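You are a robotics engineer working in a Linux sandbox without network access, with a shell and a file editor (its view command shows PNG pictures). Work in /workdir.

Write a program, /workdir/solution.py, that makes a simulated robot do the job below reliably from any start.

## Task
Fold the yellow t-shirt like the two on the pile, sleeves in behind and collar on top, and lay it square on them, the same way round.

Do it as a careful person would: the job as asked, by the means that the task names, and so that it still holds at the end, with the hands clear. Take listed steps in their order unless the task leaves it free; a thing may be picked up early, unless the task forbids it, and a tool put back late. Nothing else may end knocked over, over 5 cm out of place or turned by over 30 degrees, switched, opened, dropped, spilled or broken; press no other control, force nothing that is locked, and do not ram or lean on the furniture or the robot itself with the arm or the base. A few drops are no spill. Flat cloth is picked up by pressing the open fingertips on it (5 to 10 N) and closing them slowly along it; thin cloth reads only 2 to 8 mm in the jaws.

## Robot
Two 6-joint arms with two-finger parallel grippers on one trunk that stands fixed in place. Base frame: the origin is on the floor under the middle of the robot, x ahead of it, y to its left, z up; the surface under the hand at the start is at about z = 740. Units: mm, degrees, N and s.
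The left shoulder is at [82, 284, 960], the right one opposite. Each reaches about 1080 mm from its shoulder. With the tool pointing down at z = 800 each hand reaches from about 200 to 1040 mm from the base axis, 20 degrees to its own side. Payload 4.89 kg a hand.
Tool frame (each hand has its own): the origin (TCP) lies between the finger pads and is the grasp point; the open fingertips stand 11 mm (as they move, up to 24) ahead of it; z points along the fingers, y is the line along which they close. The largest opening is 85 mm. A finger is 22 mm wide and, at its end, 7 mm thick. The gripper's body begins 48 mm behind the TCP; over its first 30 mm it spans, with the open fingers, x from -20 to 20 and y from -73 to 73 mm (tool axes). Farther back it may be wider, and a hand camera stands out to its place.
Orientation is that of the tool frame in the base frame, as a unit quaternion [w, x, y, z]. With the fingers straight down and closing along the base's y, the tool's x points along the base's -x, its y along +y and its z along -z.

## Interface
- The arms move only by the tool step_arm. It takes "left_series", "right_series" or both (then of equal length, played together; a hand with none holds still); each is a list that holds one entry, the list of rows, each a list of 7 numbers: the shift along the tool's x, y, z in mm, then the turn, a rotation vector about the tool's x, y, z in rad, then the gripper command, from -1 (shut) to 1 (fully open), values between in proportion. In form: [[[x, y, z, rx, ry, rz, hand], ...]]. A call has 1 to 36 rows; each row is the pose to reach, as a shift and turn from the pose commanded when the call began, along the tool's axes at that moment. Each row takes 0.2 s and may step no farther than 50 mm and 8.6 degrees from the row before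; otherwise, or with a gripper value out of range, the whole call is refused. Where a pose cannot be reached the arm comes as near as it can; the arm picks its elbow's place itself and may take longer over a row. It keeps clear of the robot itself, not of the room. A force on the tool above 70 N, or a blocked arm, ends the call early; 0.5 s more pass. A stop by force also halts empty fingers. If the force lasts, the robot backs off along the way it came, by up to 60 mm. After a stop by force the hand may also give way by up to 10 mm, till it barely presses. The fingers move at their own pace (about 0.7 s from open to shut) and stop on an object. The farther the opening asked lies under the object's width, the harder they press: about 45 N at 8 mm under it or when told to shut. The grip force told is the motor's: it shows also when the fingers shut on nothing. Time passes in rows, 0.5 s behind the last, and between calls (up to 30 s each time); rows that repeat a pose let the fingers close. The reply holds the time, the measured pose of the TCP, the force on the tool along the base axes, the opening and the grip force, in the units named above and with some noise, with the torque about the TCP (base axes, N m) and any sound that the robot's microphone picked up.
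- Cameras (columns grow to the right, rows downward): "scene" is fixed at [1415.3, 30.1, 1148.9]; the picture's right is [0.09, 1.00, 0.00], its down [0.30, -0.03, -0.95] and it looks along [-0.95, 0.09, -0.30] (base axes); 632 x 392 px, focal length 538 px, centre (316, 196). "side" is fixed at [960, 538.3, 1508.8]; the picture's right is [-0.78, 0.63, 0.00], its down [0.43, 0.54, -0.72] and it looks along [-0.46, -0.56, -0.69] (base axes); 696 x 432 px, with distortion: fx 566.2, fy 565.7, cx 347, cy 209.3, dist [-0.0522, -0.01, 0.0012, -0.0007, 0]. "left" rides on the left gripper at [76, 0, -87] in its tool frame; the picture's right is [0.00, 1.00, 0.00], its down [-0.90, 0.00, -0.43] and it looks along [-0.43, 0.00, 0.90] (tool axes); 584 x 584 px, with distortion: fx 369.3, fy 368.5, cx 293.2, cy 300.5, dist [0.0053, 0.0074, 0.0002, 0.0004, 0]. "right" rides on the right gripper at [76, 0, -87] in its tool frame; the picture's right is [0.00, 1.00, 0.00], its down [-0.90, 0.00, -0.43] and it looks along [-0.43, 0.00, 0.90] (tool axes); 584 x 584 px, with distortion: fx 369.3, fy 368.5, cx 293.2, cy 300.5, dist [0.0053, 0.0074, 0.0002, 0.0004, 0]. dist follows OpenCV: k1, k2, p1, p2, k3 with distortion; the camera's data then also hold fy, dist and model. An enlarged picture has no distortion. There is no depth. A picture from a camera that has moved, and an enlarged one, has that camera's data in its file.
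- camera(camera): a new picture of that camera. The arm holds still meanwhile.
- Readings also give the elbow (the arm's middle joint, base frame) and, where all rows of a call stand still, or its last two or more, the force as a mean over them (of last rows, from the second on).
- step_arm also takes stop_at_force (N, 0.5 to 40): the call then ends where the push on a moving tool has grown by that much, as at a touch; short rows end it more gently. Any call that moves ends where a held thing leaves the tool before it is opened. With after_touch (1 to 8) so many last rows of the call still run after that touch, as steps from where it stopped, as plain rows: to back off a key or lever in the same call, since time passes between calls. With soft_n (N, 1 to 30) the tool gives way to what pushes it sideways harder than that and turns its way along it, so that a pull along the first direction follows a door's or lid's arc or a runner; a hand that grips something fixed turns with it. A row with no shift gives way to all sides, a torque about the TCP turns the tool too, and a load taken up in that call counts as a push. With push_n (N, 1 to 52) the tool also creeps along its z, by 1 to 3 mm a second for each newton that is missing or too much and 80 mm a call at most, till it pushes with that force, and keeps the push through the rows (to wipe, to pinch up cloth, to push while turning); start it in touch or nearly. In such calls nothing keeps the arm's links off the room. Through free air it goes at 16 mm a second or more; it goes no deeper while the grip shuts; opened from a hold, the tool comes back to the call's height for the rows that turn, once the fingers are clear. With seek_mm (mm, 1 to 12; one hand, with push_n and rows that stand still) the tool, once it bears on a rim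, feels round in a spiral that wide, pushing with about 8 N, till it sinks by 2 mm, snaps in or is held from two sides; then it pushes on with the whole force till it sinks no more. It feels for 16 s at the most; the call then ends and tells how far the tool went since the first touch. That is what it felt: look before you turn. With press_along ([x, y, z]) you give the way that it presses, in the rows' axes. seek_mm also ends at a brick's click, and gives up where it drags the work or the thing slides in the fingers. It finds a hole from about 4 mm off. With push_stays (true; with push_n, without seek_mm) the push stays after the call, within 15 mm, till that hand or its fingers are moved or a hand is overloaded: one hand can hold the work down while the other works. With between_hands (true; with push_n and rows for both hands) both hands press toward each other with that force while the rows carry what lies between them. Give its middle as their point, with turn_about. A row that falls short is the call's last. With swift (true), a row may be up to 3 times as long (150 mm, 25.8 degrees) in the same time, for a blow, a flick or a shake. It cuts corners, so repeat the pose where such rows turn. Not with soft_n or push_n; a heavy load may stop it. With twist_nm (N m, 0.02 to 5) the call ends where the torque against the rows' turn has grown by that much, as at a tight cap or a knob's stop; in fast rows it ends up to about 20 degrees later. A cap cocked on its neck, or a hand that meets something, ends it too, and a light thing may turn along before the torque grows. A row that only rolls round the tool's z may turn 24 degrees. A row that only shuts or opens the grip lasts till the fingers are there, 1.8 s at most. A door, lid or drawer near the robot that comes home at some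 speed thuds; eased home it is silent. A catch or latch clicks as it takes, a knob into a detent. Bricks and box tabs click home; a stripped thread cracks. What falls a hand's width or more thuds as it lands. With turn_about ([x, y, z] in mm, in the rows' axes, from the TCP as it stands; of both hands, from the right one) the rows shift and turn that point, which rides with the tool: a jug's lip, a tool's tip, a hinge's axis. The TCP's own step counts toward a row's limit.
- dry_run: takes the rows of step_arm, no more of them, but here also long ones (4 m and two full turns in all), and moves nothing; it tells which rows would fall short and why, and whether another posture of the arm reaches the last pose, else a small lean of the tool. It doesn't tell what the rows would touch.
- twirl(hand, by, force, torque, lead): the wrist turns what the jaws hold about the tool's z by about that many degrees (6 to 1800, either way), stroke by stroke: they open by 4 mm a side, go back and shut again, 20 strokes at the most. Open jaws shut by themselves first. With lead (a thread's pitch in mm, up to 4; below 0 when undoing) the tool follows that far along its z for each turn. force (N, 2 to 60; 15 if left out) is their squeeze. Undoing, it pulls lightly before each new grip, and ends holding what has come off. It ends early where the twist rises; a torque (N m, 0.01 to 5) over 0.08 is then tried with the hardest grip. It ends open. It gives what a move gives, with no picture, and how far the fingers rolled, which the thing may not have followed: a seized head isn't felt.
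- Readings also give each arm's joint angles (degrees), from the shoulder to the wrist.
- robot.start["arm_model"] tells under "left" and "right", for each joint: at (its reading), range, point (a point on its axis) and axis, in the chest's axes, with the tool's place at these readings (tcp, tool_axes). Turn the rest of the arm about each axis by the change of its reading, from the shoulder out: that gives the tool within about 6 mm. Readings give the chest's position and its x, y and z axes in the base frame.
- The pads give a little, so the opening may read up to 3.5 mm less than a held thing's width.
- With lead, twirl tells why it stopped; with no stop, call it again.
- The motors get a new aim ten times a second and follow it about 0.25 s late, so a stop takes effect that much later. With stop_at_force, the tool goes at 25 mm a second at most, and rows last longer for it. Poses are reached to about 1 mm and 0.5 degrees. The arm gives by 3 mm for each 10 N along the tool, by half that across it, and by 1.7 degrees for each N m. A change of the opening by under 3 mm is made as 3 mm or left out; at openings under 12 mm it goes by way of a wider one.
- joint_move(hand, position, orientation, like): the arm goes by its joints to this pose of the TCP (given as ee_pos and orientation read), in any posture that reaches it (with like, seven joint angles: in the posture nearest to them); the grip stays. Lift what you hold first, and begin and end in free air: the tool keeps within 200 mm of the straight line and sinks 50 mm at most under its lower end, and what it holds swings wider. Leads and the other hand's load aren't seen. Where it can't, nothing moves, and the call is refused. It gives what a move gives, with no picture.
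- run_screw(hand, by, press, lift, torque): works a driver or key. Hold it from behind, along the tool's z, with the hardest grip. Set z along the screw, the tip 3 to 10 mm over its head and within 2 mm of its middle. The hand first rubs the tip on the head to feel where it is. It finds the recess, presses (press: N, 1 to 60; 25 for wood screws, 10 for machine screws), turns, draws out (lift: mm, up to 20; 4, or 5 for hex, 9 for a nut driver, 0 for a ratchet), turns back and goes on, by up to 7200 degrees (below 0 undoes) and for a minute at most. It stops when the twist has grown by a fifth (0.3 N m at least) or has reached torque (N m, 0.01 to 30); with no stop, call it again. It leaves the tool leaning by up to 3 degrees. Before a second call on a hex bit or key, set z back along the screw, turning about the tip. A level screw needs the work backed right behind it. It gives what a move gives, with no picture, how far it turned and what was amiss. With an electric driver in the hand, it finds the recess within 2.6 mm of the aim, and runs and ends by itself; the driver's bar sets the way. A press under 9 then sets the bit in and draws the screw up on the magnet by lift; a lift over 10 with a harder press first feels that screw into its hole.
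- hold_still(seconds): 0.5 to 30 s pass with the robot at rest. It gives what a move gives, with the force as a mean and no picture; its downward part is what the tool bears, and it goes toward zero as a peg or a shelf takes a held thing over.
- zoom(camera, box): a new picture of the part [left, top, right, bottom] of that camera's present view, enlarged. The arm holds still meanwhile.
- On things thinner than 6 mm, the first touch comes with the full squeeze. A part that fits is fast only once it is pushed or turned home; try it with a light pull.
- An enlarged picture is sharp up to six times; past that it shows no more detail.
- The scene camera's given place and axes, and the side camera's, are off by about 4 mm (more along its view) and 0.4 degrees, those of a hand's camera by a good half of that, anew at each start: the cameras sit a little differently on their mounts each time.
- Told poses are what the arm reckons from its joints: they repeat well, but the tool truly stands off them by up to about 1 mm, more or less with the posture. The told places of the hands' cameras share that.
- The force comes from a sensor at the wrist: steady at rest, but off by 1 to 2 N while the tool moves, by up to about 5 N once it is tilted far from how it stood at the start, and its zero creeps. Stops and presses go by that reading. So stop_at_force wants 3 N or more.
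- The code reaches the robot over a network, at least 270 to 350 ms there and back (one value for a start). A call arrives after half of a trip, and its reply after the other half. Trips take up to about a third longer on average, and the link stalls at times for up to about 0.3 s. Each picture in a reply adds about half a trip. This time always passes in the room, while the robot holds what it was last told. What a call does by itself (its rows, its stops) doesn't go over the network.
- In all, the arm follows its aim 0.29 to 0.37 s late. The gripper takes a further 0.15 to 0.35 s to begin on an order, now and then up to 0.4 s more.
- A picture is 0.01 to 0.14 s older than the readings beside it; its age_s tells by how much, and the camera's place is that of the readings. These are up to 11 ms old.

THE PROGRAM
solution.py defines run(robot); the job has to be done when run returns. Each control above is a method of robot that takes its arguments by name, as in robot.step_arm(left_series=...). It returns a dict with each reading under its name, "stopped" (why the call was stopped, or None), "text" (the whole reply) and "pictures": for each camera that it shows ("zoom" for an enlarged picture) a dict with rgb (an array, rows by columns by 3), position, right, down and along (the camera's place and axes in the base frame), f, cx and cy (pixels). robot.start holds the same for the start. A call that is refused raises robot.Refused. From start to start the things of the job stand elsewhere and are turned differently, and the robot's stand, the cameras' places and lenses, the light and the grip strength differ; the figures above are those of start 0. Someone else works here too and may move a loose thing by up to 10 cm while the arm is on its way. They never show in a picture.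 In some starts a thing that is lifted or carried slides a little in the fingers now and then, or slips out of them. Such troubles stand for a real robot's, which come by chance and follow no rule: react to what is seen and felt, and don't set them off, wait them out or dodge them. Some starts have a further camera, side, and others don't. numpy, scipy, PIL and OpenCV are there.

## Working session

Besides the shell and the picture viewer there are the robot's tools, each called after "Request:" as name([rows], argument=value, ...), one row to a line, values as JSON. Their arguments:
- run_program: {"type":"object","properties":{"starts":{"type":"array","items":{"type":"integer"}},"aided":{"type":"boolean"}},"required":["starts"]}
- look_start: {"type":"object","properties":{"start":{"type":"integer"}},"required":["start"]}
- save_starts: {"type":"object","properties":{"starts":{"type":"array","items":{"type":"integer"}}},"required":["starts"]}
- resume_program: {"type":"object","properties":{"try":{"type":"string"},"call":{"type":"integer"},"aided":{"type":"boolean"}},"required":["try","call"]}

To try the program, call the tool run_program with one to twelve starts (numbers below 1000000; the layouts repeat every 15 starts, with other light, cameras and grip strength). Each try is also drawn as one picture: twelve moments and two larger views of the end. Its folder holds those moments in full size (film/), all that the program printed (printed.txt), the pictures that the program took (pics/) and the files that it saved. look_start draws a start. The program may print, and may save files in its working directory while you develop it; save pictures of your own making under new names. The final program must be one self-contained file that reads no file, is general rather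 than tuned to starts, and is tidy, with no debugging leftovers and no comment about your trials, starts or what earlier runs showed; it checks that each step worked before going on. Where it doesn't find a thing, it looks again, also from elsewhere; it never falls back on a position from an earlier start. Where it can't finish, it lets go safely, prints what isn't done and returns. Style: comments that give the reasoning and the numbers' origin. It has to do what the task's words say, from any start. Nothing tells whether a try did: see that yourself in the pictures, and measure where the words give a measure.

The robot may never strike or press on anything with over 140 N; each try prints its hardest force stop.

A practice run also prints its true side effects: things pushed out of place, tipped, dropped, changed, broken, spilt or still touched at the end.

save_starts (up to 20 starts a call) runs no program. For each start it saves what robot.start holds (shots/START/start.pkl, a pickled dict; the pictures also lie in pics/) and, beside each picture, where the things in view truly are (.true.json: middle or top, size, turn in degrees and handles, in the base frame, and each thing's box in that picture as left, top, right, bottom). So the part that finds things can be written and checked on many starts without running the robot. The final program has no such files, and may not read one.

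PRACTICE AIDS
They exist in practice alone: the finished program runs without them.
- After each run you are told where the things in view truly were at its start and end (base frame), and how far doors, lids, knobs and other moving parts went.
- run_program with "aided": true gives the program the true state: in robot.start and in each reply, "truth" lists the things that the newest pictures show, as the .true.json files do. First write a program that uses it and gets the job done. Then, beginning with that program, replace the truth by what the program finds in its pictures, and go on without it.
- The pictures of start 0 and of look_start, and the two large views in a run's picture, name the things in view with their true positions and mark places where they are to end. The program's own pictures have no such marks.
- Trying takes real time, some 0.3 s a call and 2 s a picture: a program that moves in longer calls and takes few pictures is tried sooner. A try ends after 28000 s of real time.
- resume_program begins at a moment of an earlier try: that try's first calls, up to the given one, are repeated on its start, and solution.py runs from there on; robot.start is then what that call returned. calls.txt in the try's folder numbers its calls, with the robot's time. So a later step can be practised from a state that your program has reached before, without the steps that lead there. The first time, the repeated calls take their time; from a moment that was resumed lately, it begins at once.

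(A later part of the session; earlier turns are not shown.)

```bash
cd /workdir && ls && wc -l src/* my/*.py && cat src/a_geom.py
```

```text
my
pics
runs
shots
solution.py
src
start0
   151 src/a_geom.py
   320 src/b_see.py
   288 src/c_move.py
   448 src/d_job.py
    95 my/core1.py
    36 my/dev.py
    19 my/e1.py
    23 my/e10.py
    54 my/e11.py
    32 my/e2.py
    76 my/e3.py
    26 my/e4.py
   110 my/e7.py
    48 my/e8.py
    74 my/e9.py
    67 my/fake.py
    51 my/fitkin.py
    26 my/fitkin2.py
    25 my/fv.py
     4 my/ids.py
    37 my/kin.py
    11 my/lg.py
    55 my/lib0.py
     1 my/model.py
    16 my/montage.py
    22 my/off.py
     4 my/off2.py
    34 my/ortho0.py
    23 my/osheet.py
    19 my/res.py
    16 my/sheet.py
    11 my/t1.py
     6 my/t2.py
    11 my/t3.py
    11 my/t4.py
    14 my/t5.py
    16 my/t6.py
     8 my/t7.py
    20 my/t8.py
    11 my/t9.py
    56 my/x8.py
     8 my/zs.py
  2383 total
import itertools

import cv2
import numpy as np
from scipy import ndimage, optimize
from scipy.spatial.transform import Rotation

HANDS = ("left", "right")
UP = np.array([0.0, 0.0, 1.0])
TOOL_DOWN = np.diag([-1.0, 1.0, -1.0])       # fingers down, closing along the base's y
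CAMERA = np.array([76.0, 0.0, -87.0])        # a hand's camera, in its tool frame
CAMERA_LEAN = 25.6                           # degrees from the tool's z to that camera's axis
WIDE = 85.0                                  # the largest opening
TABLE = 740.0                                # the table top, as the task gives it; it is felt later


class Mishap(Exception):
    """A step went wrong, but the job can go on from a new look."""


class GiveUp(Exception):
    """The job can't go on; the text says why."""


# ---------------------------------------------------------------- geometry

def vec(*values):
    return np.array(values, float)


def norm(v):
    return np.linalg.norm(v, axis=-1)


def unit(v):
    return v / (norm(v) + 1e-9)


def dot(a, b):
    return (a * b).sum(-1)


def lift(xy, z):
    return vec(xy[0], xy[1], z)


def way(degrees):
    return vec(np.cos(np.radians(degrees)), np.sin(np.radians(degrees)))


def bearing(v):
    return np.degrees(np.arctan2(v[1], v[0]))


def left_of(v):
    return vec(-v[1], v[0])


def wrap(degrees):
    return (degrees + 180) % 360 - 180


def turn(axis, degrees):
    """Rotation matrix about an axis; a stack of them for an array of angles."""
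    return Rotation.from_rotvec(np.multiply.outer(np.radians(degrees), axis)).as_matrix()


def tip_ahead(opening):
    """How far the fingertips stand ahead of the TCP. They swing on 57 mm links, from 11 mm
    when open to 24 mm when shut."""
    return np.sqrt(57.0 ** 2 - (opening / 2 - 6) ** 2) - 32.8


def gap(a0, a1, b0, b1):
    """Distance between the segments a0-a1 and b0-b1 (also for arrays of segments)."""
    da, db, off = a1 - a0, b1 - b0, a0 - b0
    aa, bb, ab = dot(da, da) + 1e-9, dot(db, db) + 1e-9, dot(da, db)
    ao, bo = dot(da, off), dot(db, off)
    s = np.clip((ab * bo - ao * bb) / (aa * bb - ab * ab + 1e-9), 0, 1)
    t = np.clip((ab * s + bo) / bb, 0, 1)
    s = np.clip((ab * t - ao) / aa, 0, 1)
    return norm(off + da * s[..., None] - db * t[..., None])


class Arm:
    """One arm's kinematics in closed form, elbow up, with the lengths of robot.start's model."""

    def __init__(self, model, chest):
        points, axes = np.array(model["point"]), np.array(model["axis"])
        normal = axes[1]
        upper, fore = points[3] - points[1], points[4] - points[3]
        self.base = chest + points[0]
        self.upper = norm(upper - normal * (upper @ normal))
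        self.fore = norm(fore - normal * (fore @ normal))
        step = (points[6] - points[5]) @ axes[5]
        wrist = points[5] + axes[5] * step
        self.wrist_link = abs(step)
        self.hand_link = norm(np.array(model["tcp"]) - wrist)
        self.offset = (wrist - points[0]) @ normal

    def solve(self, pos, rot):
        """The links as (end, end, radius), and the mm to spare before a joint's limit."""
        wrist = pos - self.hand_link * rot[..., 2]
        out = wrist - self.base
        radius = norm(out[..., :2])
        head = np.arctan2(out[..., 1], out[..., 0]) - np.arcsin(np.clip(self.offset / radius, -1, 1))
        ahead = np.stack([np.cos(head), np.sin(head), 0 * head], -1)
        aside = np.cross(UP, ahead)
        link = np.cross(rot[..., 2], aside)
        link /= norm(link)[..., None] + 1e-9
        bend = wrist - self.wrist_link * link
        fore_end = bend - self.offset * aside
        level, up = dot(fore_end - self.base, ahead), (fore_end - self.base)[..., 2]
        span = np.hypot(level, up)
        rise = np.arctan2(up, level) + np.arccos(np.clip(
            (self.upper ** 2 + span ** 2 - self.fore ** 2) / (2 * self.upper * span), -1, 1))
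        elbow = self.base + self.upper * (ahead * np.cos(rise)[..., None] + UP * np.sin(rise)[..., None])
        roll = np.degrees(np.arctan2(dot(rot[..., 1], link), -dot(rot[..., 0], link)))
        base, shoulder = self.base + 0 * wrist, self.base + self.offset * aside
        flange, camera = pos - 130 * rot[..., 2], pos + rot @ CAMERA
        # The radii include the berth that the robot itself gives each link.
        links = {"foot": (base - 162 * UP, base, 100), "shoulder": (base, shoulder, 100),
                 "upper": (shoulder, elbow + self.offset * aside, 110), "fore": (elbow, fore_end, 65),
                 "bend": (fore_end, bend, 55), "wrist": (bend, wrist, 58), "flange": (wrist, flange, 60),
                 "gripper": (flange, pos - 25 * rot[..., 2], 48), "camera": (camera, camera, 30)}
        # Short of a straight elbow, of a wrist over the first axis, of an upper arm leant far
        # back and of the last joint's 175 degrees; a degree counts as 3 mm.
        spare = np.min([self.upper + self.fore - 10 - span, span - 160, radius - 150,
                        3 * (138 - np.degrees(rise)), 3 * (168 - abs(roll))], 0)
        return links, spare

    def spare(self, pos, rot):
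        """Mm to spare at this pose; below 0 the arm would stop short of it."""
        links, spare = self.solve(pos, rot)
        # The front edge of the beam that carries both arms.
        beam = [vec(self.base[0] + 60, y, self.base[2] - 192) + 0 * pos for y in (-600, 600)]
        # The distances at which the robot stops these parts short of its own arm and of the beam.
        for part, own, front in (("gripper", 132, 105), ("camera", 115, 85),
                                 ("flange", 168, 110), ("wrist", 152, 110)):
            ends = links[part][:2]
            spare = np.minimum(spare, gap(*ends, *beam) - front)
            for other in ("foot", "shoulder", "upper"):
                spare = np.minimum(spare, gap(*ends, *links[other][:2]) - own)
        return spare


def between_arms(first, second):
    """The least distance between two arms' links."""
    return np.min([gap(a0, a1, b0, b1) - ra - rb
                   for a0, a1, ra in first.values() for b0, b1, rb in second.values()], 0)
```

```bash
cd /workdir && cat src/b_see.py
```

```text
# ---------------------------------------------------------------- pictures

def project(picture, points):
    """Pixel column and row of points in the base frame; far off the picture if out of view."""
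    ray = points - picture["position"]
    depth = ray @ picture["along"]
    x, y = ray @ picture["right"] / np.maximum(depth, 1), ray @ picture["down"] / np.maximum(depth, 1)
    r2 = x * x + y * y
    if picture.get("dist") is not None:
        k1, k2, p1, p2, k3 = picture["dist"]
        gain = 1 + r2 * (k1 + r2 * (k2 + r2 * k3))
        x, y = (x * gain + 2 * p1 * x * y + p2 * (r2 + 2 * x * x),
                y * gain + p1 * (r2 + 2 * y * y) + 2 * p2 * x * y)
    column = np.where((depth < 1) | (r2 > 1.6), -1e4, picture["cx"] + picture["f"] * x)
    return column, picture["cy"] + picture.get("fy", picture["f"]) * y


def disc(radius):
    size = 2 * int(round(radius)) + 1
    return cv2.getStructuringElement(cv2.MORPH_ELLIPSE, (size, size))


def morph(mask, operation, radius):
    return cv2.morphologyEx(mask.astype(np.uint8), operation, disc(radius)) > 0


def largest(mask):
    labels, count = ndimage.label(mask)
    return labels == 1 + np.argmax(np.bincount(labels.ravel())[1:]) if count else mask


def is_yellow(rgb):
    """Yellow has much more of both red and green than of blue. Grey things in warm light come up
    to 25 levels; glare leaves the shirt only 45, but is brighter than they are."""
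    warm = np.minimum(rgb[..., 0], rgb[..., 1])
    least = np.interp(warm, (0, 120, 215, 245), (5, 36, 40, 28))
    return (warm - rgb[..., 2] > least) & (rgb[..., 0] > 0.93 * rgb[..., 1])


def is_red(rgb):
    """Red, with green and blue about level: that leaves out wood and the shirt's orange print."""
    red, green, blue = np.moveaxis(rgb, -1, 0)
    return (red > 1.3 * np.maximum(green, blue) + 10) & (green - blue < 0.17 * red)


def greenness(rgb):
    """Levels of green over a mix of red and blue that a warm or cold cast leaves alone: 20 to 40
    on the table, also in glare, and under 8 on a grey floor."""
    return rgb[..., 1] - 0.6 * rgb[..., 0] - 0.4 * rgb[..., 2]


class Grid:
    """A level raster, seen from above with the base's x up and its y to the left."""

    def __init__(self, centre, half, cell):
        self.cell = cell
        self.corner = np.asarray(centre[:2]) + half
        self.shape = tuple(np.ceil(2 * (half + np.zeros(2)) / cell).astype(int))
        self.xy = self.place(np.stack(np.indices(self.shape), -1))

    def place(self, cells):
        return self.corner - np.asarray(cells) * self.cell

    def read(self, raster, xy, outside=0.0):
        cells = (self.corner - np.asarray(xy)) / self.cell
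        values = ndimage.map_coordinates(raster, cells.reshape(-1, 2).T, output=float, order=1, cval=outside)
        return values.reshape(cells.shape[:-1])

    def view(self, picture, z):
        """The picture thrown on this raster at height z, and where it shows that level."""
        column, row = project(picture, np.dstack([self.xy, np.full(self.shape, z)]))
        maps = column.astype(np.float32), row.astype(np.float32)
        rgb = cv2.remap(picture["rgb"].astype(np.float32), *maps, cv2.INTER_LINEAR)
        return rgb, cv2.remap(picture["clear"], *maps, cv2.INTER_NEAREST) > 0

    def depth(self, mask):
        """Signed distance to the mask's edge in mm, above 0 inside."""
        inside = cv2.distanceTransform(np.pad(mask, 1).astype(np.uint8), cv2.DIST_L2, 5)[1:-1, 1:-1]
        outside = cv2.distanceTransform((~mask).astype(np.uint8), cv2.DIST_L2, 5)
        return self.cell * np.where(mask, inside - 0.5, 0.5 - outside)

    def outline(self, mask, step=2.0):
        """The mask's outer edge, anticlockwise from above, as points `step` mm apart."""
        found = cv2.findContours(mask.astype(np.uint8), cv2.RETR_EXTERNAL, cv2.CHAIN_APPROX_NONE)[0]
        line = self.place(max(found, key=len)[:, 0, ::-1])
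        line = ndimage.gaussian_filter1d(line, 1.2, axis=0, mode="wrap")
        if np.sum(line[:, 0] * np.roll(line[:, 1], -1) - line[:, 1] * np.roll(line[:, 0], -1)) < 0:
            line = line[::-1]
        line = np.vstack([line, line[:1]])
        run = np.r_[0, np.cumsum(norm(np.diff(line, axis=0)))]
        return np.stack([np.interp(np.arange(0, run[-1], step), run, line[:, k]) for k in (0, 1)], 1)


def clear_of_robot(picture, pos, rot, opening, other_links):
    """The pixels of a hand's picture that neither its own fingers nor the other arm cover."""
    clear = np.ones(picture["rgb"].shape[:2], np.uint8)
    half = opening / 2

    def blank(points):
        column, row = project({**picture, "dist": None}, points)
        pixels = np.stack([column, row], 1)[column > -9e3]
        if len(pixels) > 2:
            cv2.fillConvexPoly(clear, cv2.convexHull(pixels.astype(np.int32)), 0)

    # Each finger's pad and its links, and the palm, as boxes in the tool frame with 3 mm to spare.
    boxes = [((-22, 22), (-40, 40), (-75, -44))]
    for side in (-1, 1):
        boxes.append(((-14, 14), (side * (half - 3), side * (half + 13)), (-30, tip_ahead(opening) + 3)))
        boxes.append(((-17, 19), (side * (half - 12), side * (half + 34)), (-60, tip_ahead(opening) - 36)))
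    for box in boxes:
        blank(pos + np.array(list(itertools.product(*box))) @ rot.T)
    ball = np.array([unit(vec(*v)) for v in itertools.product((-1, 0, 1), repeat=3)])
    for start, end, radius in other_links.values():
        for first, second in itertools.pairwise(np.linspace(start, end, 6)):
            blank(np.vstack([first + ball * (radius + 25), second + ball * (radius + 25)]))
    return clear


def fit_line(points):
    """A point on the best line, its way (first point to last) and the points' RMS distance."""
    middle = points.mean(0)
    along = np.linalg.svd(points - middle, full_matrices=False)[2][0]
    along = along * np.sign(along @ (points[-1] - points[0]) + 1e-9)
    return middle, along, float(np.std((points - middle) @ left_of(along)))


class Frame:
    """A garment's own axes: u across it to the left, v along it towards the collar."""

    def __init__(self, origin, axis):
        self.origin, self.axis, self.across = np.asarray(origin, float), unit(axis), left_of(unit(axis))

    def at(self, u, v):
        return self.origin + np.multiply.outer(u, self.across) + np.multiply.outer(v, self.axis)

    def own(self, xy):
        return (xy - self.origin) @ self.across, (xy - self.origin) @ self.axis


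class Grip:
    """A place to pinch: the fingers come down around xy and close along `across`, while their
    middle moves by `shift` that way."""

    def __init__(self, xy, across, opening, shift=0.0, merit=0.0):
        self.xy, self.across, self.opening, self.shift, self.merit = xy, unit(across), opening, shift, merit

    def fingers(self):
        return self.xy + np.outer((-1, 1), self.across) * (self.opening / 2 + 4)


def edge_grip(edge, inward, bite, outside=12.0):
    """One finger pins the cloth `bite` mm inside its edge and stays there, so that nothing is
    dragged; the other comes along the table from outside and turns the edge up against it."""
    opening = bite + outside
    return Grip(edge + (bite - opening / 2) * inward, inward, opening, shift=opening / 2)


class Cloth:
    """The yellow shirt's outline at height z: what no picture shows to be anything else."""

    def __init__(self, grid, pictures, z):
        views = [grid.view(picture, z) for picture in pictures]
        self.grid, (self.rgb, seen) = grid, views[0]
        yellow = np.all([is_yellow(rgb) | ~shown for rgb, shown in views], 0) & seen
        self.mask = ndimage.binary_fill_holes(largest(morph(yellow, cv2.MORPH_OPEN, 1)))
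        self.area = self.mask.sum() * grid.cell ** 2
        # Even a tight heap covers a hand's breadth squared.
        self.found = self.area > 100 ** 2
        if self.found:
            self.centre = grid.xy[self.mask].mean(0)
            self.edge = grid.outline(self.mask)
            self.depth = grid.depth(self.mask)
            rim = morph(self.mask, cv2.MORPH_DILATE, 2) & ~self.mask
            self.whole = (rim & ~seen).sum() < 10 and not (self.mask[[0, -1]].any() or self.mask[:, [0, -1]].any())

    def inside(self, xy):
        return self.grid.read(self.depth, xy, -99.0)

    def stretch(self, start, end):
        """The outline between two of its point numbers, going anticlockwise."""
        return self.edge[np.arange(start, start + (end - start) % len(self.edge) + 1) % len(self.edge)]

    def corners(self, arm=36.0, sharper=128.0):
        """Point numbers of the outline's outward corners, as measured over `arm` mm to each side."""
        steps = int(arm / 2)
        before, after = self.edge - np.roll(self.edge, steps, 0), np.roll(self.edge, -steps, 0) - self.edge
        bend = np.degrees(np.arctan2(before[:, 0] * after[:, 1] - before[:, 1] * after[:, 0], dot(before, after)))
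        peak = bend == ndimage.maximum_filter1d(bend, 2 * steps + 1, mode="wrap")
        return np.flatnonzero(peak & (bend > 180 - sharper))

    def ends(self):
        """Grips on the parts that stick out, with more merit the narrower they are."""
        before, after = np.roll(self.edge, 33, 0), np.roll(self.edge, -33, 0)
        out = self.edge - (before + after) / 2
        convex = out[:, 0] * (after - before)[:, 1] > out[:, 1] * (after - before)[:, 0]
        # 66 mm along the outline to each side: 0 on a straight edge, 0.3 at a square corner and
        # 0.6 at the end of a sleeve.
        narrow = ndimage.gaussian_filter1d(np.where(convex, 1 - norm(after - before) / 132, 0), 2, mode="wrap")
        grips = []
        for k in np.flatnonzero((narrow == ndimage.maximum_filter1d(narrow, 41, mode="wrap")) & (narrow > 0.08)):
            inward = -unit(out[k])
            xy, across = self.edge[k] + 22 * inward, left_of(inward)
            to_left, to_right = (min(self.run(xy, side * across), 32) for side in (1, -1))
            grips.append(Grip(xy + across * (to_left - to_right) / 2, across,
                              np.clip(to_left + to_right + 16, 48, 66), merit=narrow[k]))
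        return grips

    def run(self, start, direction):
        """How far the cloth goes on unbroken from a point along a direction."""
        return float(np.argmin(self.inside(start + np.outer(np.arange(600.0), direction)) > 0))

    def reach(self, start, direction):
        """How far the cloth goes from a point along a direction; 0 if there is none that way."""
        run = np.arange(0, 600.0)
        on = np.flatnonzero(self.inside(start + np.outer(run, direction)) > 0)
        return float(run[on[-1]]) if len(on) else 0.0

    def sides(self, frame, heights):
        """How far the cloth reaches from a frame's axis at these v: to the left, and to the right."""
        return np.array([[self.reach(frame.at(0, v), side * frame.across) for v in heights] for side in (1, -1)])

    def follow(self, frame, u, v):
        """The frame moved so that its points (u, v) lie on this outline, and the mean mm left."""
        def moved(change):
            return Frame(frame.origin + change[:2], way(bearing(frame.axis) + change[2]))

        fits = [optimize.least_squares(lambda change: self.inside(moved(change).at(u, v)), (x, y, 0.0),
                                       loss="soft_l1", f_scale=2, x_scale=(4, 4, 1))
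                for x, y in itertools.product((0.1, -70, 70), repeat=2)]
        best = min(fits, key=lambda fit: abs(fit.fun).mean() + 0.01 * norm(fit.x))
        return moved(best.x), abs(best.fun).mean()

    def oblong(self, axis):
        """The frame in the middle of a folded shirt, square to its sides, and its width and length."""
        frame = Frame(self.centre, axis)
        for _ in range(2):
            heights = np.linspace(-0.36, 0.3, 12) * np.ptp(frame.own(self.edge)[1])
            left, right = self.sides(frame, heights)
            middle, along, _ = fit_line(frame.at((left - right) / 2, heights))
            frame = Frame(middle, along)
        v = frame.own(self.edge)[1]
        fold = -self.run(frame.origin, -frame.axis)
        # The collar's points stand about 8 mm beyond the shoulders.
        end = v.max() - 8
        return Frame(frame.at(0, (fold + end) / 2), frame.axis), np.median(left + right), end - fold

    def shows_print(self, xy):
        """Whether the front's print, an orange disc 40 mm wide, shows within 50 mm of xy. It has
        far less green than the cloth all round it, but as much red, which a shadow has not."""
        red, green = self.rgb[..., 0], self.rgb[..., 1]
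        near = (norm(self.grid.xy - xy) < 50) & (self.depth > 25)

        def spot_and_ring(values):
            spot = cv2.GaussianBlur(values, (0, 0), 6 / self.grid.cell)
            steps = [34 / self.grid.cell * way(angle) for angle in range(0, 360, 45)]
            return spot, np.array([ndimage.shift(spot, step, order=0, mode="nearest") for step in steps])

        share, shares = spot_and_ring(green / (red + 1))
        light, lights = spot_and_ring(red)
        return bool((near & (share < np.sort(shares, 0)[1] - 0.06) & (light > 0.9 * np.median(lights, 0))).any())


class Hem:
    """A straight edge between two square corners, with the side seams that run up from them."""

    def __init__(self, cloth, start, end):
        edge = cloth.stretch(start, end)
        self.line = fit_line(edge[8:-8])
        # The outline runs anticlockwise: down the left seam, along the hem and up the right seam.
        self.seams = {1: fit_line(cloth.stretch(start - 75, start - 10)[::-1]),
                      -1: fit_line(cloth.stretch(end + 10, end + 75))}
        self.corner = {1: edge[0], -1: edge[-1]}
        axis = unit(self.seams[1][1] + self.seams[-1][1])
        self.frame = Frame((edge[0] + edge[-1]) / 2, axis)
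        self.width = (self.seams[1][0] - self.seams[-1][0]) @ self.frame.across
        splay = abs(wrap(bearing(self.seams[1][1]) - bearing(self.seams[-1][1])))
        skew = abs(wrap(bearing(axis) - bearing(left_of(self.line[1]))))
        crooked = self.line[2] + self.seams[1][2] + self.seams[-1][2]
        # About 1 for a shirt that lies open, and over 3 for the chance edges of a heap.
        self.fault = splay / 15 + skew / 15 + crooked / 7


def find_hem(cloth, least, most):
    """The pair of corners between `least` and `most` mm apart that looks most like a hem, if any does."""
    hems = []
    for start, end in itertools.permutations(cloth.corners(), 2):
        chord = norm(cloth.edge[start] - cloth.edge[end])
        if least < chord < most and 2 * len(cloth.stretch(start, end)) < 1.25 * chord:
            hems.append(Hem(cloth, start, end))
    return min((hem for hem in hems if hem.fault < 2.6), key=lambda hem: hem.fault, default=None)


class Pile:
    """The top shirt of the pile: its middle, its size and the way to its collar."""

    def __init__(self, grid, picture, top):
        rgb, seen = grid.view(picture, top - 6)      # its rounded rim makes the outline
        mask = ndimage.binary_fill_holes(largest(morph(is_red(rgb) & seen, cv2.MORPH_OPEN, 2)))
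        self.found = mask.sum() * grid.cell ** 2 > 120 ** 2
        if not self.found:
            return
        self.top = top
        self.whole = not (morph(mask, cv2.MORPH_DILATE, 3) & ~seen).any()
        middle, size, angle = cv2.minAreaRect(grid.outline(mask).astype(np.float32))
        self.width, self.length = sorted(size)
        frame = Frame(middle, way(angle + (0 if size[0] > size[1] else 90)))
        # The neckband's seams are the only dark lines well inside the outline.
        light = rgb.sum(-1)
        lines = np.clip(cv2.GaussianBlur(light, (0, 0), 8 / grid.cell) - cv2.GaussianBlur(light, (0, 0), 1), 4, None)
        u, v = frame.own(grid.xy)
        band = (grid.depth(mask) > 10) & (abs(u) < self.width / 3) & (abs(v) > self.length / 5)
        self.contrast = lines[band & (v > 0)].mean() / lines[band & (v < 0)].mean()
        self.frame = Frame(middle, frame.axis * (1 if self.contrast > 1 else -1))

    def distance(self, xy):
        """Mm outside the pile; the shirt underneath may stand out by 12."""
        u, v = self.frame.own(xy)
        du, dv = abs(u) - self.width / 2 - 12, abs(v) - self.length / 2 - 12
        return np.hypot(np.maximum(du, 0), np.maximum(dv, 0)) + np.minimum(np.maximum(du, dv), 0)
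```

```bash
cd /workdir && cat src/c_move.py
```

```text
# ---------------------------------------------------------------- moving

# A pose is seven numbers: the point of the shut fingertips, the yaw (at 0 the fingers close along
# y and the camera is behind them), the way in which the fingers lean from straight down (x and y,
# in degrees) and the opening.
XY, TIP, Z, YAW, LEAN, OPENING = slice(0, 2), slice(0, 3), 2, 3, slice(4, 6), 6
SHUT_TIP = tip_ahead(12.0)
STRIDE, SWING = 48.0, 8.2                    # mm and degrees a row, just inside the robot's limits
MARGIN = 6.0                                 # mm kept from every limit: the arm model's own error
EXTRA_LEANS = np.array(sorted(np.arange(-60, 80, 1.5), key=abs))


def pose(xy, z, yaw, opening, lean=(0, 0)):
    return np.r_[xy[:2], z, yaw, lean, opening].astype(float)


def altered(base, xy=None, z=None, yaw=None, lean=None, opening=None):
    new = base.copy()
    for part, value in ((XY, xy), (Z, z), (YAW, yaw), (LEAN, lean), (OPENING, opening)):
        if value is not None:
            new[part] = value
    return new


def tilt(lean):
    return Rotation.from_rotvec(np.radians(lean) @ np.array([[0, -1, 0], [1, 0, 0]])).as_matrix()


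def tool(poses):
    """The TCP and the tool's axes for a pose, or for an array of poses."""
    rot = tilt(poses[..., LEAN]) @ turn(UP, poses[..., YAW]) @ TOOL_DOWN
    return poses[..., TIP] - SHUT_TIP * rot[..., 2], rot


def other(hand):
    return HANDS[hand == HANDS[0]]


class Hands:
    """Plans and plays the rows of both arms, and keeps the poses that were last commanded."""

    def __init__(self, robot):
        self.robot, self.read = robot, robot.start
        chest = np.array(robot.start["chest position"])
        self.arm = {hand: Arm(robot.start["arm_model"][hand], chest) for hand in HANDS}
        self.at = {hand: pose((0, 0), 0, 0, self.width(hand)) for hand in HANDS}
        self.ground = lambda xy: TABLE
        self.adopt(HANDS)

    def width(self, hand):
        return self.read[hand + "_grip_width"]

    def force(self, hand):
        return np.array(self.read[hand + "_contact_force"])

    def holds(self, hand):
        """Shut fingers read 0 when empty, and about 2 mm on the least bit of cloth."""
        return self.at[hand][OPENING] == 0 and self.width(hand) > 0.7

    def measured(self, hand):
        rot = Rotation.from_quat(np.roll(self.read[hand + "_orientation"], -1)).as_matrix()
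        lean = unit(rot[:2, 2]) * np.degrees(np.arccos(np.clip(-rot[2, 2], -1, 1)))
        tip = self.read[hand + "_ee_pos"] + SHUT_TIP * rot[:, 2]
        before = self.at[hand]
        yaw = before[YAW] + wrap(bearing(-(tilt(lean).T @ rot)[:, 0]) - before[YAW])
        return pose(tip, tip[2], yaw, before[OPENING], lean)

    def adopt(self, hands):
        for hand in hands:
            self.at[hand] = self.measured(hand)

    def settle(self):
        """At rest in free air the readings tell the commanded poses exactly."""
        self.read = self.robot.hold_still(seconds=0.5)
        self.adopt(HANDS)

    def links(self, hand, poses):
        return self.arm[hand].solve(*tool(poses))[0]

    def yaw_for(self, hand, xy, yaw):
        """The same yaw, counted from the middle of the wrist's range at that place."""
        middle = bearing(xy - self.arm[hand].base[:2])
        return middle + wrap(yaw - middle)

    def can(self, hand, poses):
        """Whether the arm reaches these poses with the camera, palm and wrist off the ground."""
        pos, rot = tool(poses)
        good = self.arm[hand].spare(pos, rot) > MARGIN
        for point, radius in ((CAMERA, 36), (vec(0, 45, -60), 30), (vec(0, -45, -60), 30), (vec(0, 0, -150), 65)):
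            place = pos + rot @ point
            good &= place[..., 2] - radius > self.ground(place[..., :2])
        return good

    def within_reach(self, hand, poses):
        """The poses, leant no more than needed. Pointing the fingers away from the arm's base
        adds up to 150 mm of reach; pointing them at it keeps the wrist off the arm itself."""
        poses = np.array(poses)
        for k in np.flatnonzero(~self.can(hand, poses)):
            trials = np.tile(poses[k], (len(EXTRA_LEANS), 1))
            trials[:, LEAN] += np.outer(EXTRA_LEANS, unit(poses[k, XY] - self.arm[hand].base[:2]))
            good = self.can(hand, trials) & (norm(trials[:, LEAN]) < 75)
            if not good.any():
                return None
            poses[k] = trials[good.argmax()]
        return poses

    def rows(self, ways, stride=STRIDE):
        """Rows that take the hands through their waypoints in step, or None if they can't."""
        ways = {hand: self.within_reach(hand, way_) for hand, way_ in ways.items()}
        if any(way_ is None for way_ in ways.values()):
            return None
        rows = {hand: [self.at[hand]] for hand in ways}
        for goals in zip(*ways.values()):
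            count = 1
            while True:
                legs, longest = {}, 0
                for hand, goal in zip(ways, goals):
                    legs[hand] = self.within_reach(hand, np.linspace(rows[hand][-1], goal, count + 1)[1:])
                    if legs[hand] is None or count > 200:
                        return None
                    legs[hand][:, OPENING] = goal[OPENING]
                    pos, rot = tool(np.vstack([rows[hand][-1], legs[hand]]))
                    swing = Rotation.from_matrix(rot[:-1].transpose(0, 2, 1) @ rot[1:]).magnitude()
                    longest = max(longest, norm(np.diff(pos, axis=0)).max() / stride, np.degrees(swing).max() / SWING)
                if longest <= 1:
                    break
                count = max(count + 1, int(count * min(longest, 3 if count > 1 else 99)))
            for hand in ways:
                rows[hand] += list(legs[hand])
        rows = {hand: np.array(line) for hand, line in rows.items()}
        if len(rows) == 2:
            clearance = between_arms(*(self.links(hand, rows[hand]) for hand in rows))
            # Arms that stand too near each other may still move apart.
            if clearance.min() < min(0, clearance[0] - 1):
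                return None
        return {hand: line[1:] for hand, line in rows.items()}

    def move(self, ways, stride=STRIDE, **options):
        """Play waypoints. True if a stop that the options ask for came; any other is a Mishap."""
        rows = self.rows(ways, stride)
        if rows is None:
            raise Mishap("a pose is out of reach")
        if len(rows) == 1:
            self.make_way(*rows, self.links(*rows, *rows.values()))
        held = [hand for hand in HANDS if self.holds(hand)]
        for first in range(0, len(next(iter(rows.values()))), 36):
            series = {}
            for hand in rows:
                part = rows[hand][first:first + 36]
                (pos0, rot0), (pos, rot) = tool(self.at[hand]), tool(part)
                series[hand + "_series"] = [np.column_stack([
                    (pos - pos0) @ rot0, Rotation.from_matrix(rot0.T @ rot).as_rotvec(),
                    np.clip(2 * part[:, OPENING] / WIDE - 1, -1, 1)]).tolist()]
                self.at[hand] = part[-1].copy()
            self.read = self.robot.step_arm(**series, **options)
            # The arm is up to 4 mm from its aim as a fast call ends, and gives 0.3 mm a newton.
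            short = any(norm(self.measured(hand)[TIP] - self.at[hand][TIP]) > 9 + 0.4 * norm(self.force(hand))
                        for hand in rows)
            if self.read["stopped"] or short:
                self.adopt(rows)
                for hand in rows:
                    self.at[hand][OPENING] = self.width(hand) if self.width(hand) > 16 else 0
                if "stop_at_force" in options and self.read["stopped"] and all(map(self.holds, held)):
                    return True
                raise Mishap(self.read["stopped"] or "an arm fell short")
        if any(self.at[hand][OPENING] == 0 and not self.holds(hand) for hand in held):
            raise Mishap("the cloth slipped out")
        return False

    def way_out(self, hand, links):
        """Where the other hand has to be, to be clear of these links of this hand's arm: no farther
        out than it must go. None if there is no such place."""
        idle = other(hand)
        now, base = self.at[idle], self.arm[idle].base
        if between_arms(links, self.links(idle, now)).min() > 25:
            return now
        rests = [pose((x, base[1] + np.sign(base[1]) * y), max(now[Z], TABLE + 380), 0, now[OPENING])
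                 for y in (-200, -80, 40, 160, 280) for x in (420, 560)]
        room = [min(between_arms(links, self.links(idle, rest)).min(), 60) for rest in rests]
        return next((rests[k] for k in np.argsort(-np.array(room), kind="stable")
                     if room[k] > 5 and self.rows({idle: [rests[k]], hand: [self.at[hand]]})), None)

    def make_way(self, hand, links):
        rest = self.way_out(hand, links)
        if rest is None:
            raise Mishap("the arms are in each other's way")
        if rest is not self.at[other(hand)]:
            self.move({other(hand): [rest], hand: [self.at[hand]]})

    def strain(self, hand, waypoints):
        """A measure of how ill these waypoints suit a hand: the rows that they take, and the
        degrees of lean that its reach adds to them. Infinite if it can't go through them."""
        rows = self.rows({hand: waypoints})
        if rows is None or self.way_out(hand, self.links(hand, rows[hand])) is None:
            return np.inf
        added = self.within_reach(hand, waypoints)[:, LEAN] - np.array(waypoints)[:, LEAN]
        return len(rows[hand]) + norm(added).max() + norm(waypoints[0][LEAN])

    def picture(self, hand):
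        picture = dict(self.robot.camera(camera=hand)["pictures"][hand])
        picture["clear"] = clear_of_robot(picture, *tool(self.at[hand]), self.width(hand),
                                          self.links(other(hand), self.at[other(hand)]))
        return picture

    def viewpoint(self, hand, target, eye):
        """The pose with the camera at `eye`. The fingers hide one side of its picture, so the
        target goes 11 degrees to the other side, in the middle of what is left."""
        slant = target[:2] - eye[:2]
        lean = unit(slant) * np.degrees(np.arctan2(norm(slant), eye[2] - target[2]))
        poses = np.array([pose((0, 0), 0, yaw, WIDE, lean - (CAMERA_LEAN - 11) * way(yaw))
                          for yaw in (0, bearing(eye[:2] - self.arm[hand].base[:2]))])
        pos, rot = tool(poses)
        poses[:, TIP] = eye - pos - rot @ CAMERA
        return next(iter(poses[self.can(hand, poses)]), None)

    def look(self, target, height, aside=(0, 0), hands=HANDS):
        """A picture of the target from `height` above it, as straight down as an arm can take it."""
        for back, hand in itertools.product((0, 50, -50, 100, -100, 160, 230, 300, 400), hands):
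            eye = target + lift(aside + back * unit(self.arm[hand].base[:2] - target[:2]), height)
            goal = self.viewpoint(hand, target, eye)
            if goal is not None and self.strain(hand, [goal]) < np.inf:
                links = {**self.links(hand, goal), "sight": (target, eye - 200 * UP, 0.33 * height)}
                if self.way_out(hand, links) is not None:
                    self.make_way(hand, links)
                self.move({hand: [goal]})
                self.settle()
                return self.picture(hand)
        raise Mishap("no arm can look there")

    def feel(self, hand, xy, about):
        """The height of what lies under xy, felt with the open fingers, which give the most."""
        above = about + 30
        start = self.pinch_pose(hand, xy, above, 0, WIDE)
        if start is None:
            return None
        self.move({hand: [altered(start, z=start[Z] + 80), start]})
        touched = self.move({hand: [altered(start, z=start[Z] - 55)]}, stop_at_force=3)
        end = self.at[hand]
        height = above + end[Z] - start[Z] - 0.3 * self.force(hand)[2]
        self.move({hand: [altered(end, z=end[Z] + 120)]})
        return height if touched else None

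    def pinch_pose(self, hand, xy, level, yaw, opening):
        """The pose with both open fingertips on `level`, leant about the line between them by as
        little as the arm needs."""
        yaw = self.yaw_for(hand, xy, yaw)
        leans = sorted(itertools.product(np.arange(-38, 39, 2), (0, -3, 3, -6, 6)),
                       key=lambda pair: abs(pair[0]) + 6 * abs(pair[1]))
        poses = np.array([pose(xy, level, yaw, opening, a * way(yaw) + b * way(yaw + 90)) for a, b in leans])
        poses = self.on_tips(poses, opening)
        raised = poses + pose((0, 0), 40, 0, 0)
        return next(iter(poses[self.can(hand, poses) & self.can(hand, raised)]), None)

    @staticmethod
    def on_tips(poses, opening):
        """Shift poses so that it is the lowest corner of the opened fingers that has their height."""
        poses, rot = poses.copy(), tool(poses)[1]
        poses[..., TIP] += (SHUT_TIP - tip_ahead(max(opening, 12))) * rot[..., 2]
        poses[..., Z] += 11 * abs(rot[..., 2, 0]) + opening / 2 * abs(rot[..., 2, 1])
        poses[..., OPENING] = opening
        return poses

    def pinch_way(self, hand, grip, level, flip):
        """Waypoints that come down open and close along the ground by 8 mm a row, following the
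        fingertips' arc; None if out of reach. `flip` turns the hand round, by 0 or 180 degrees."""
        down = self.pinch_pose(hand, grip.xy, level, bearing(grip.across) - 90 + flip, grip.opening)
        if down is None:
            return None
        waypoints = [altered(down, z=down[Z] + rise) for rise in (100, 42, 14, 0, -0.1)]
        orders = [*np.linspace(grip.opening, 6, int(grip.opening / 8) + 2)[1:], 0, 0, 0]
        # The fingers begin about a row after the arm, which therefore goes by the order before.
        # It keeps creeping, for a row that only shuts would wait until the fingers met.
        for k, (order, opening) in enumerate(zip(orders, [grip.opening, *np.maximum(orders, 6)])):
            xy = grip.xy + grip.shift * (1 - opening / grip.opening) * grip.across
            waypoints.append(altered(self.on_tips(altered(down, xy=xy, z=level + 0.05 * k), opening), opening=order))
        return waypoints

    def pinch(self, ways):
        self.move(ways)
        if not all(map(self.holds, ways)):
            raise Mishap("a pinch missed the cloth")

    def let_go(self, hand):
        free = altered(self.at[hand], z=self.at[hand][Z] + 8, opening=36)
        self.move({hand: [altered(free, opening=self.at[hand][OPENING]), free,
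                          altered(free, z=max(free[Z], TABLE + 150))]})
```

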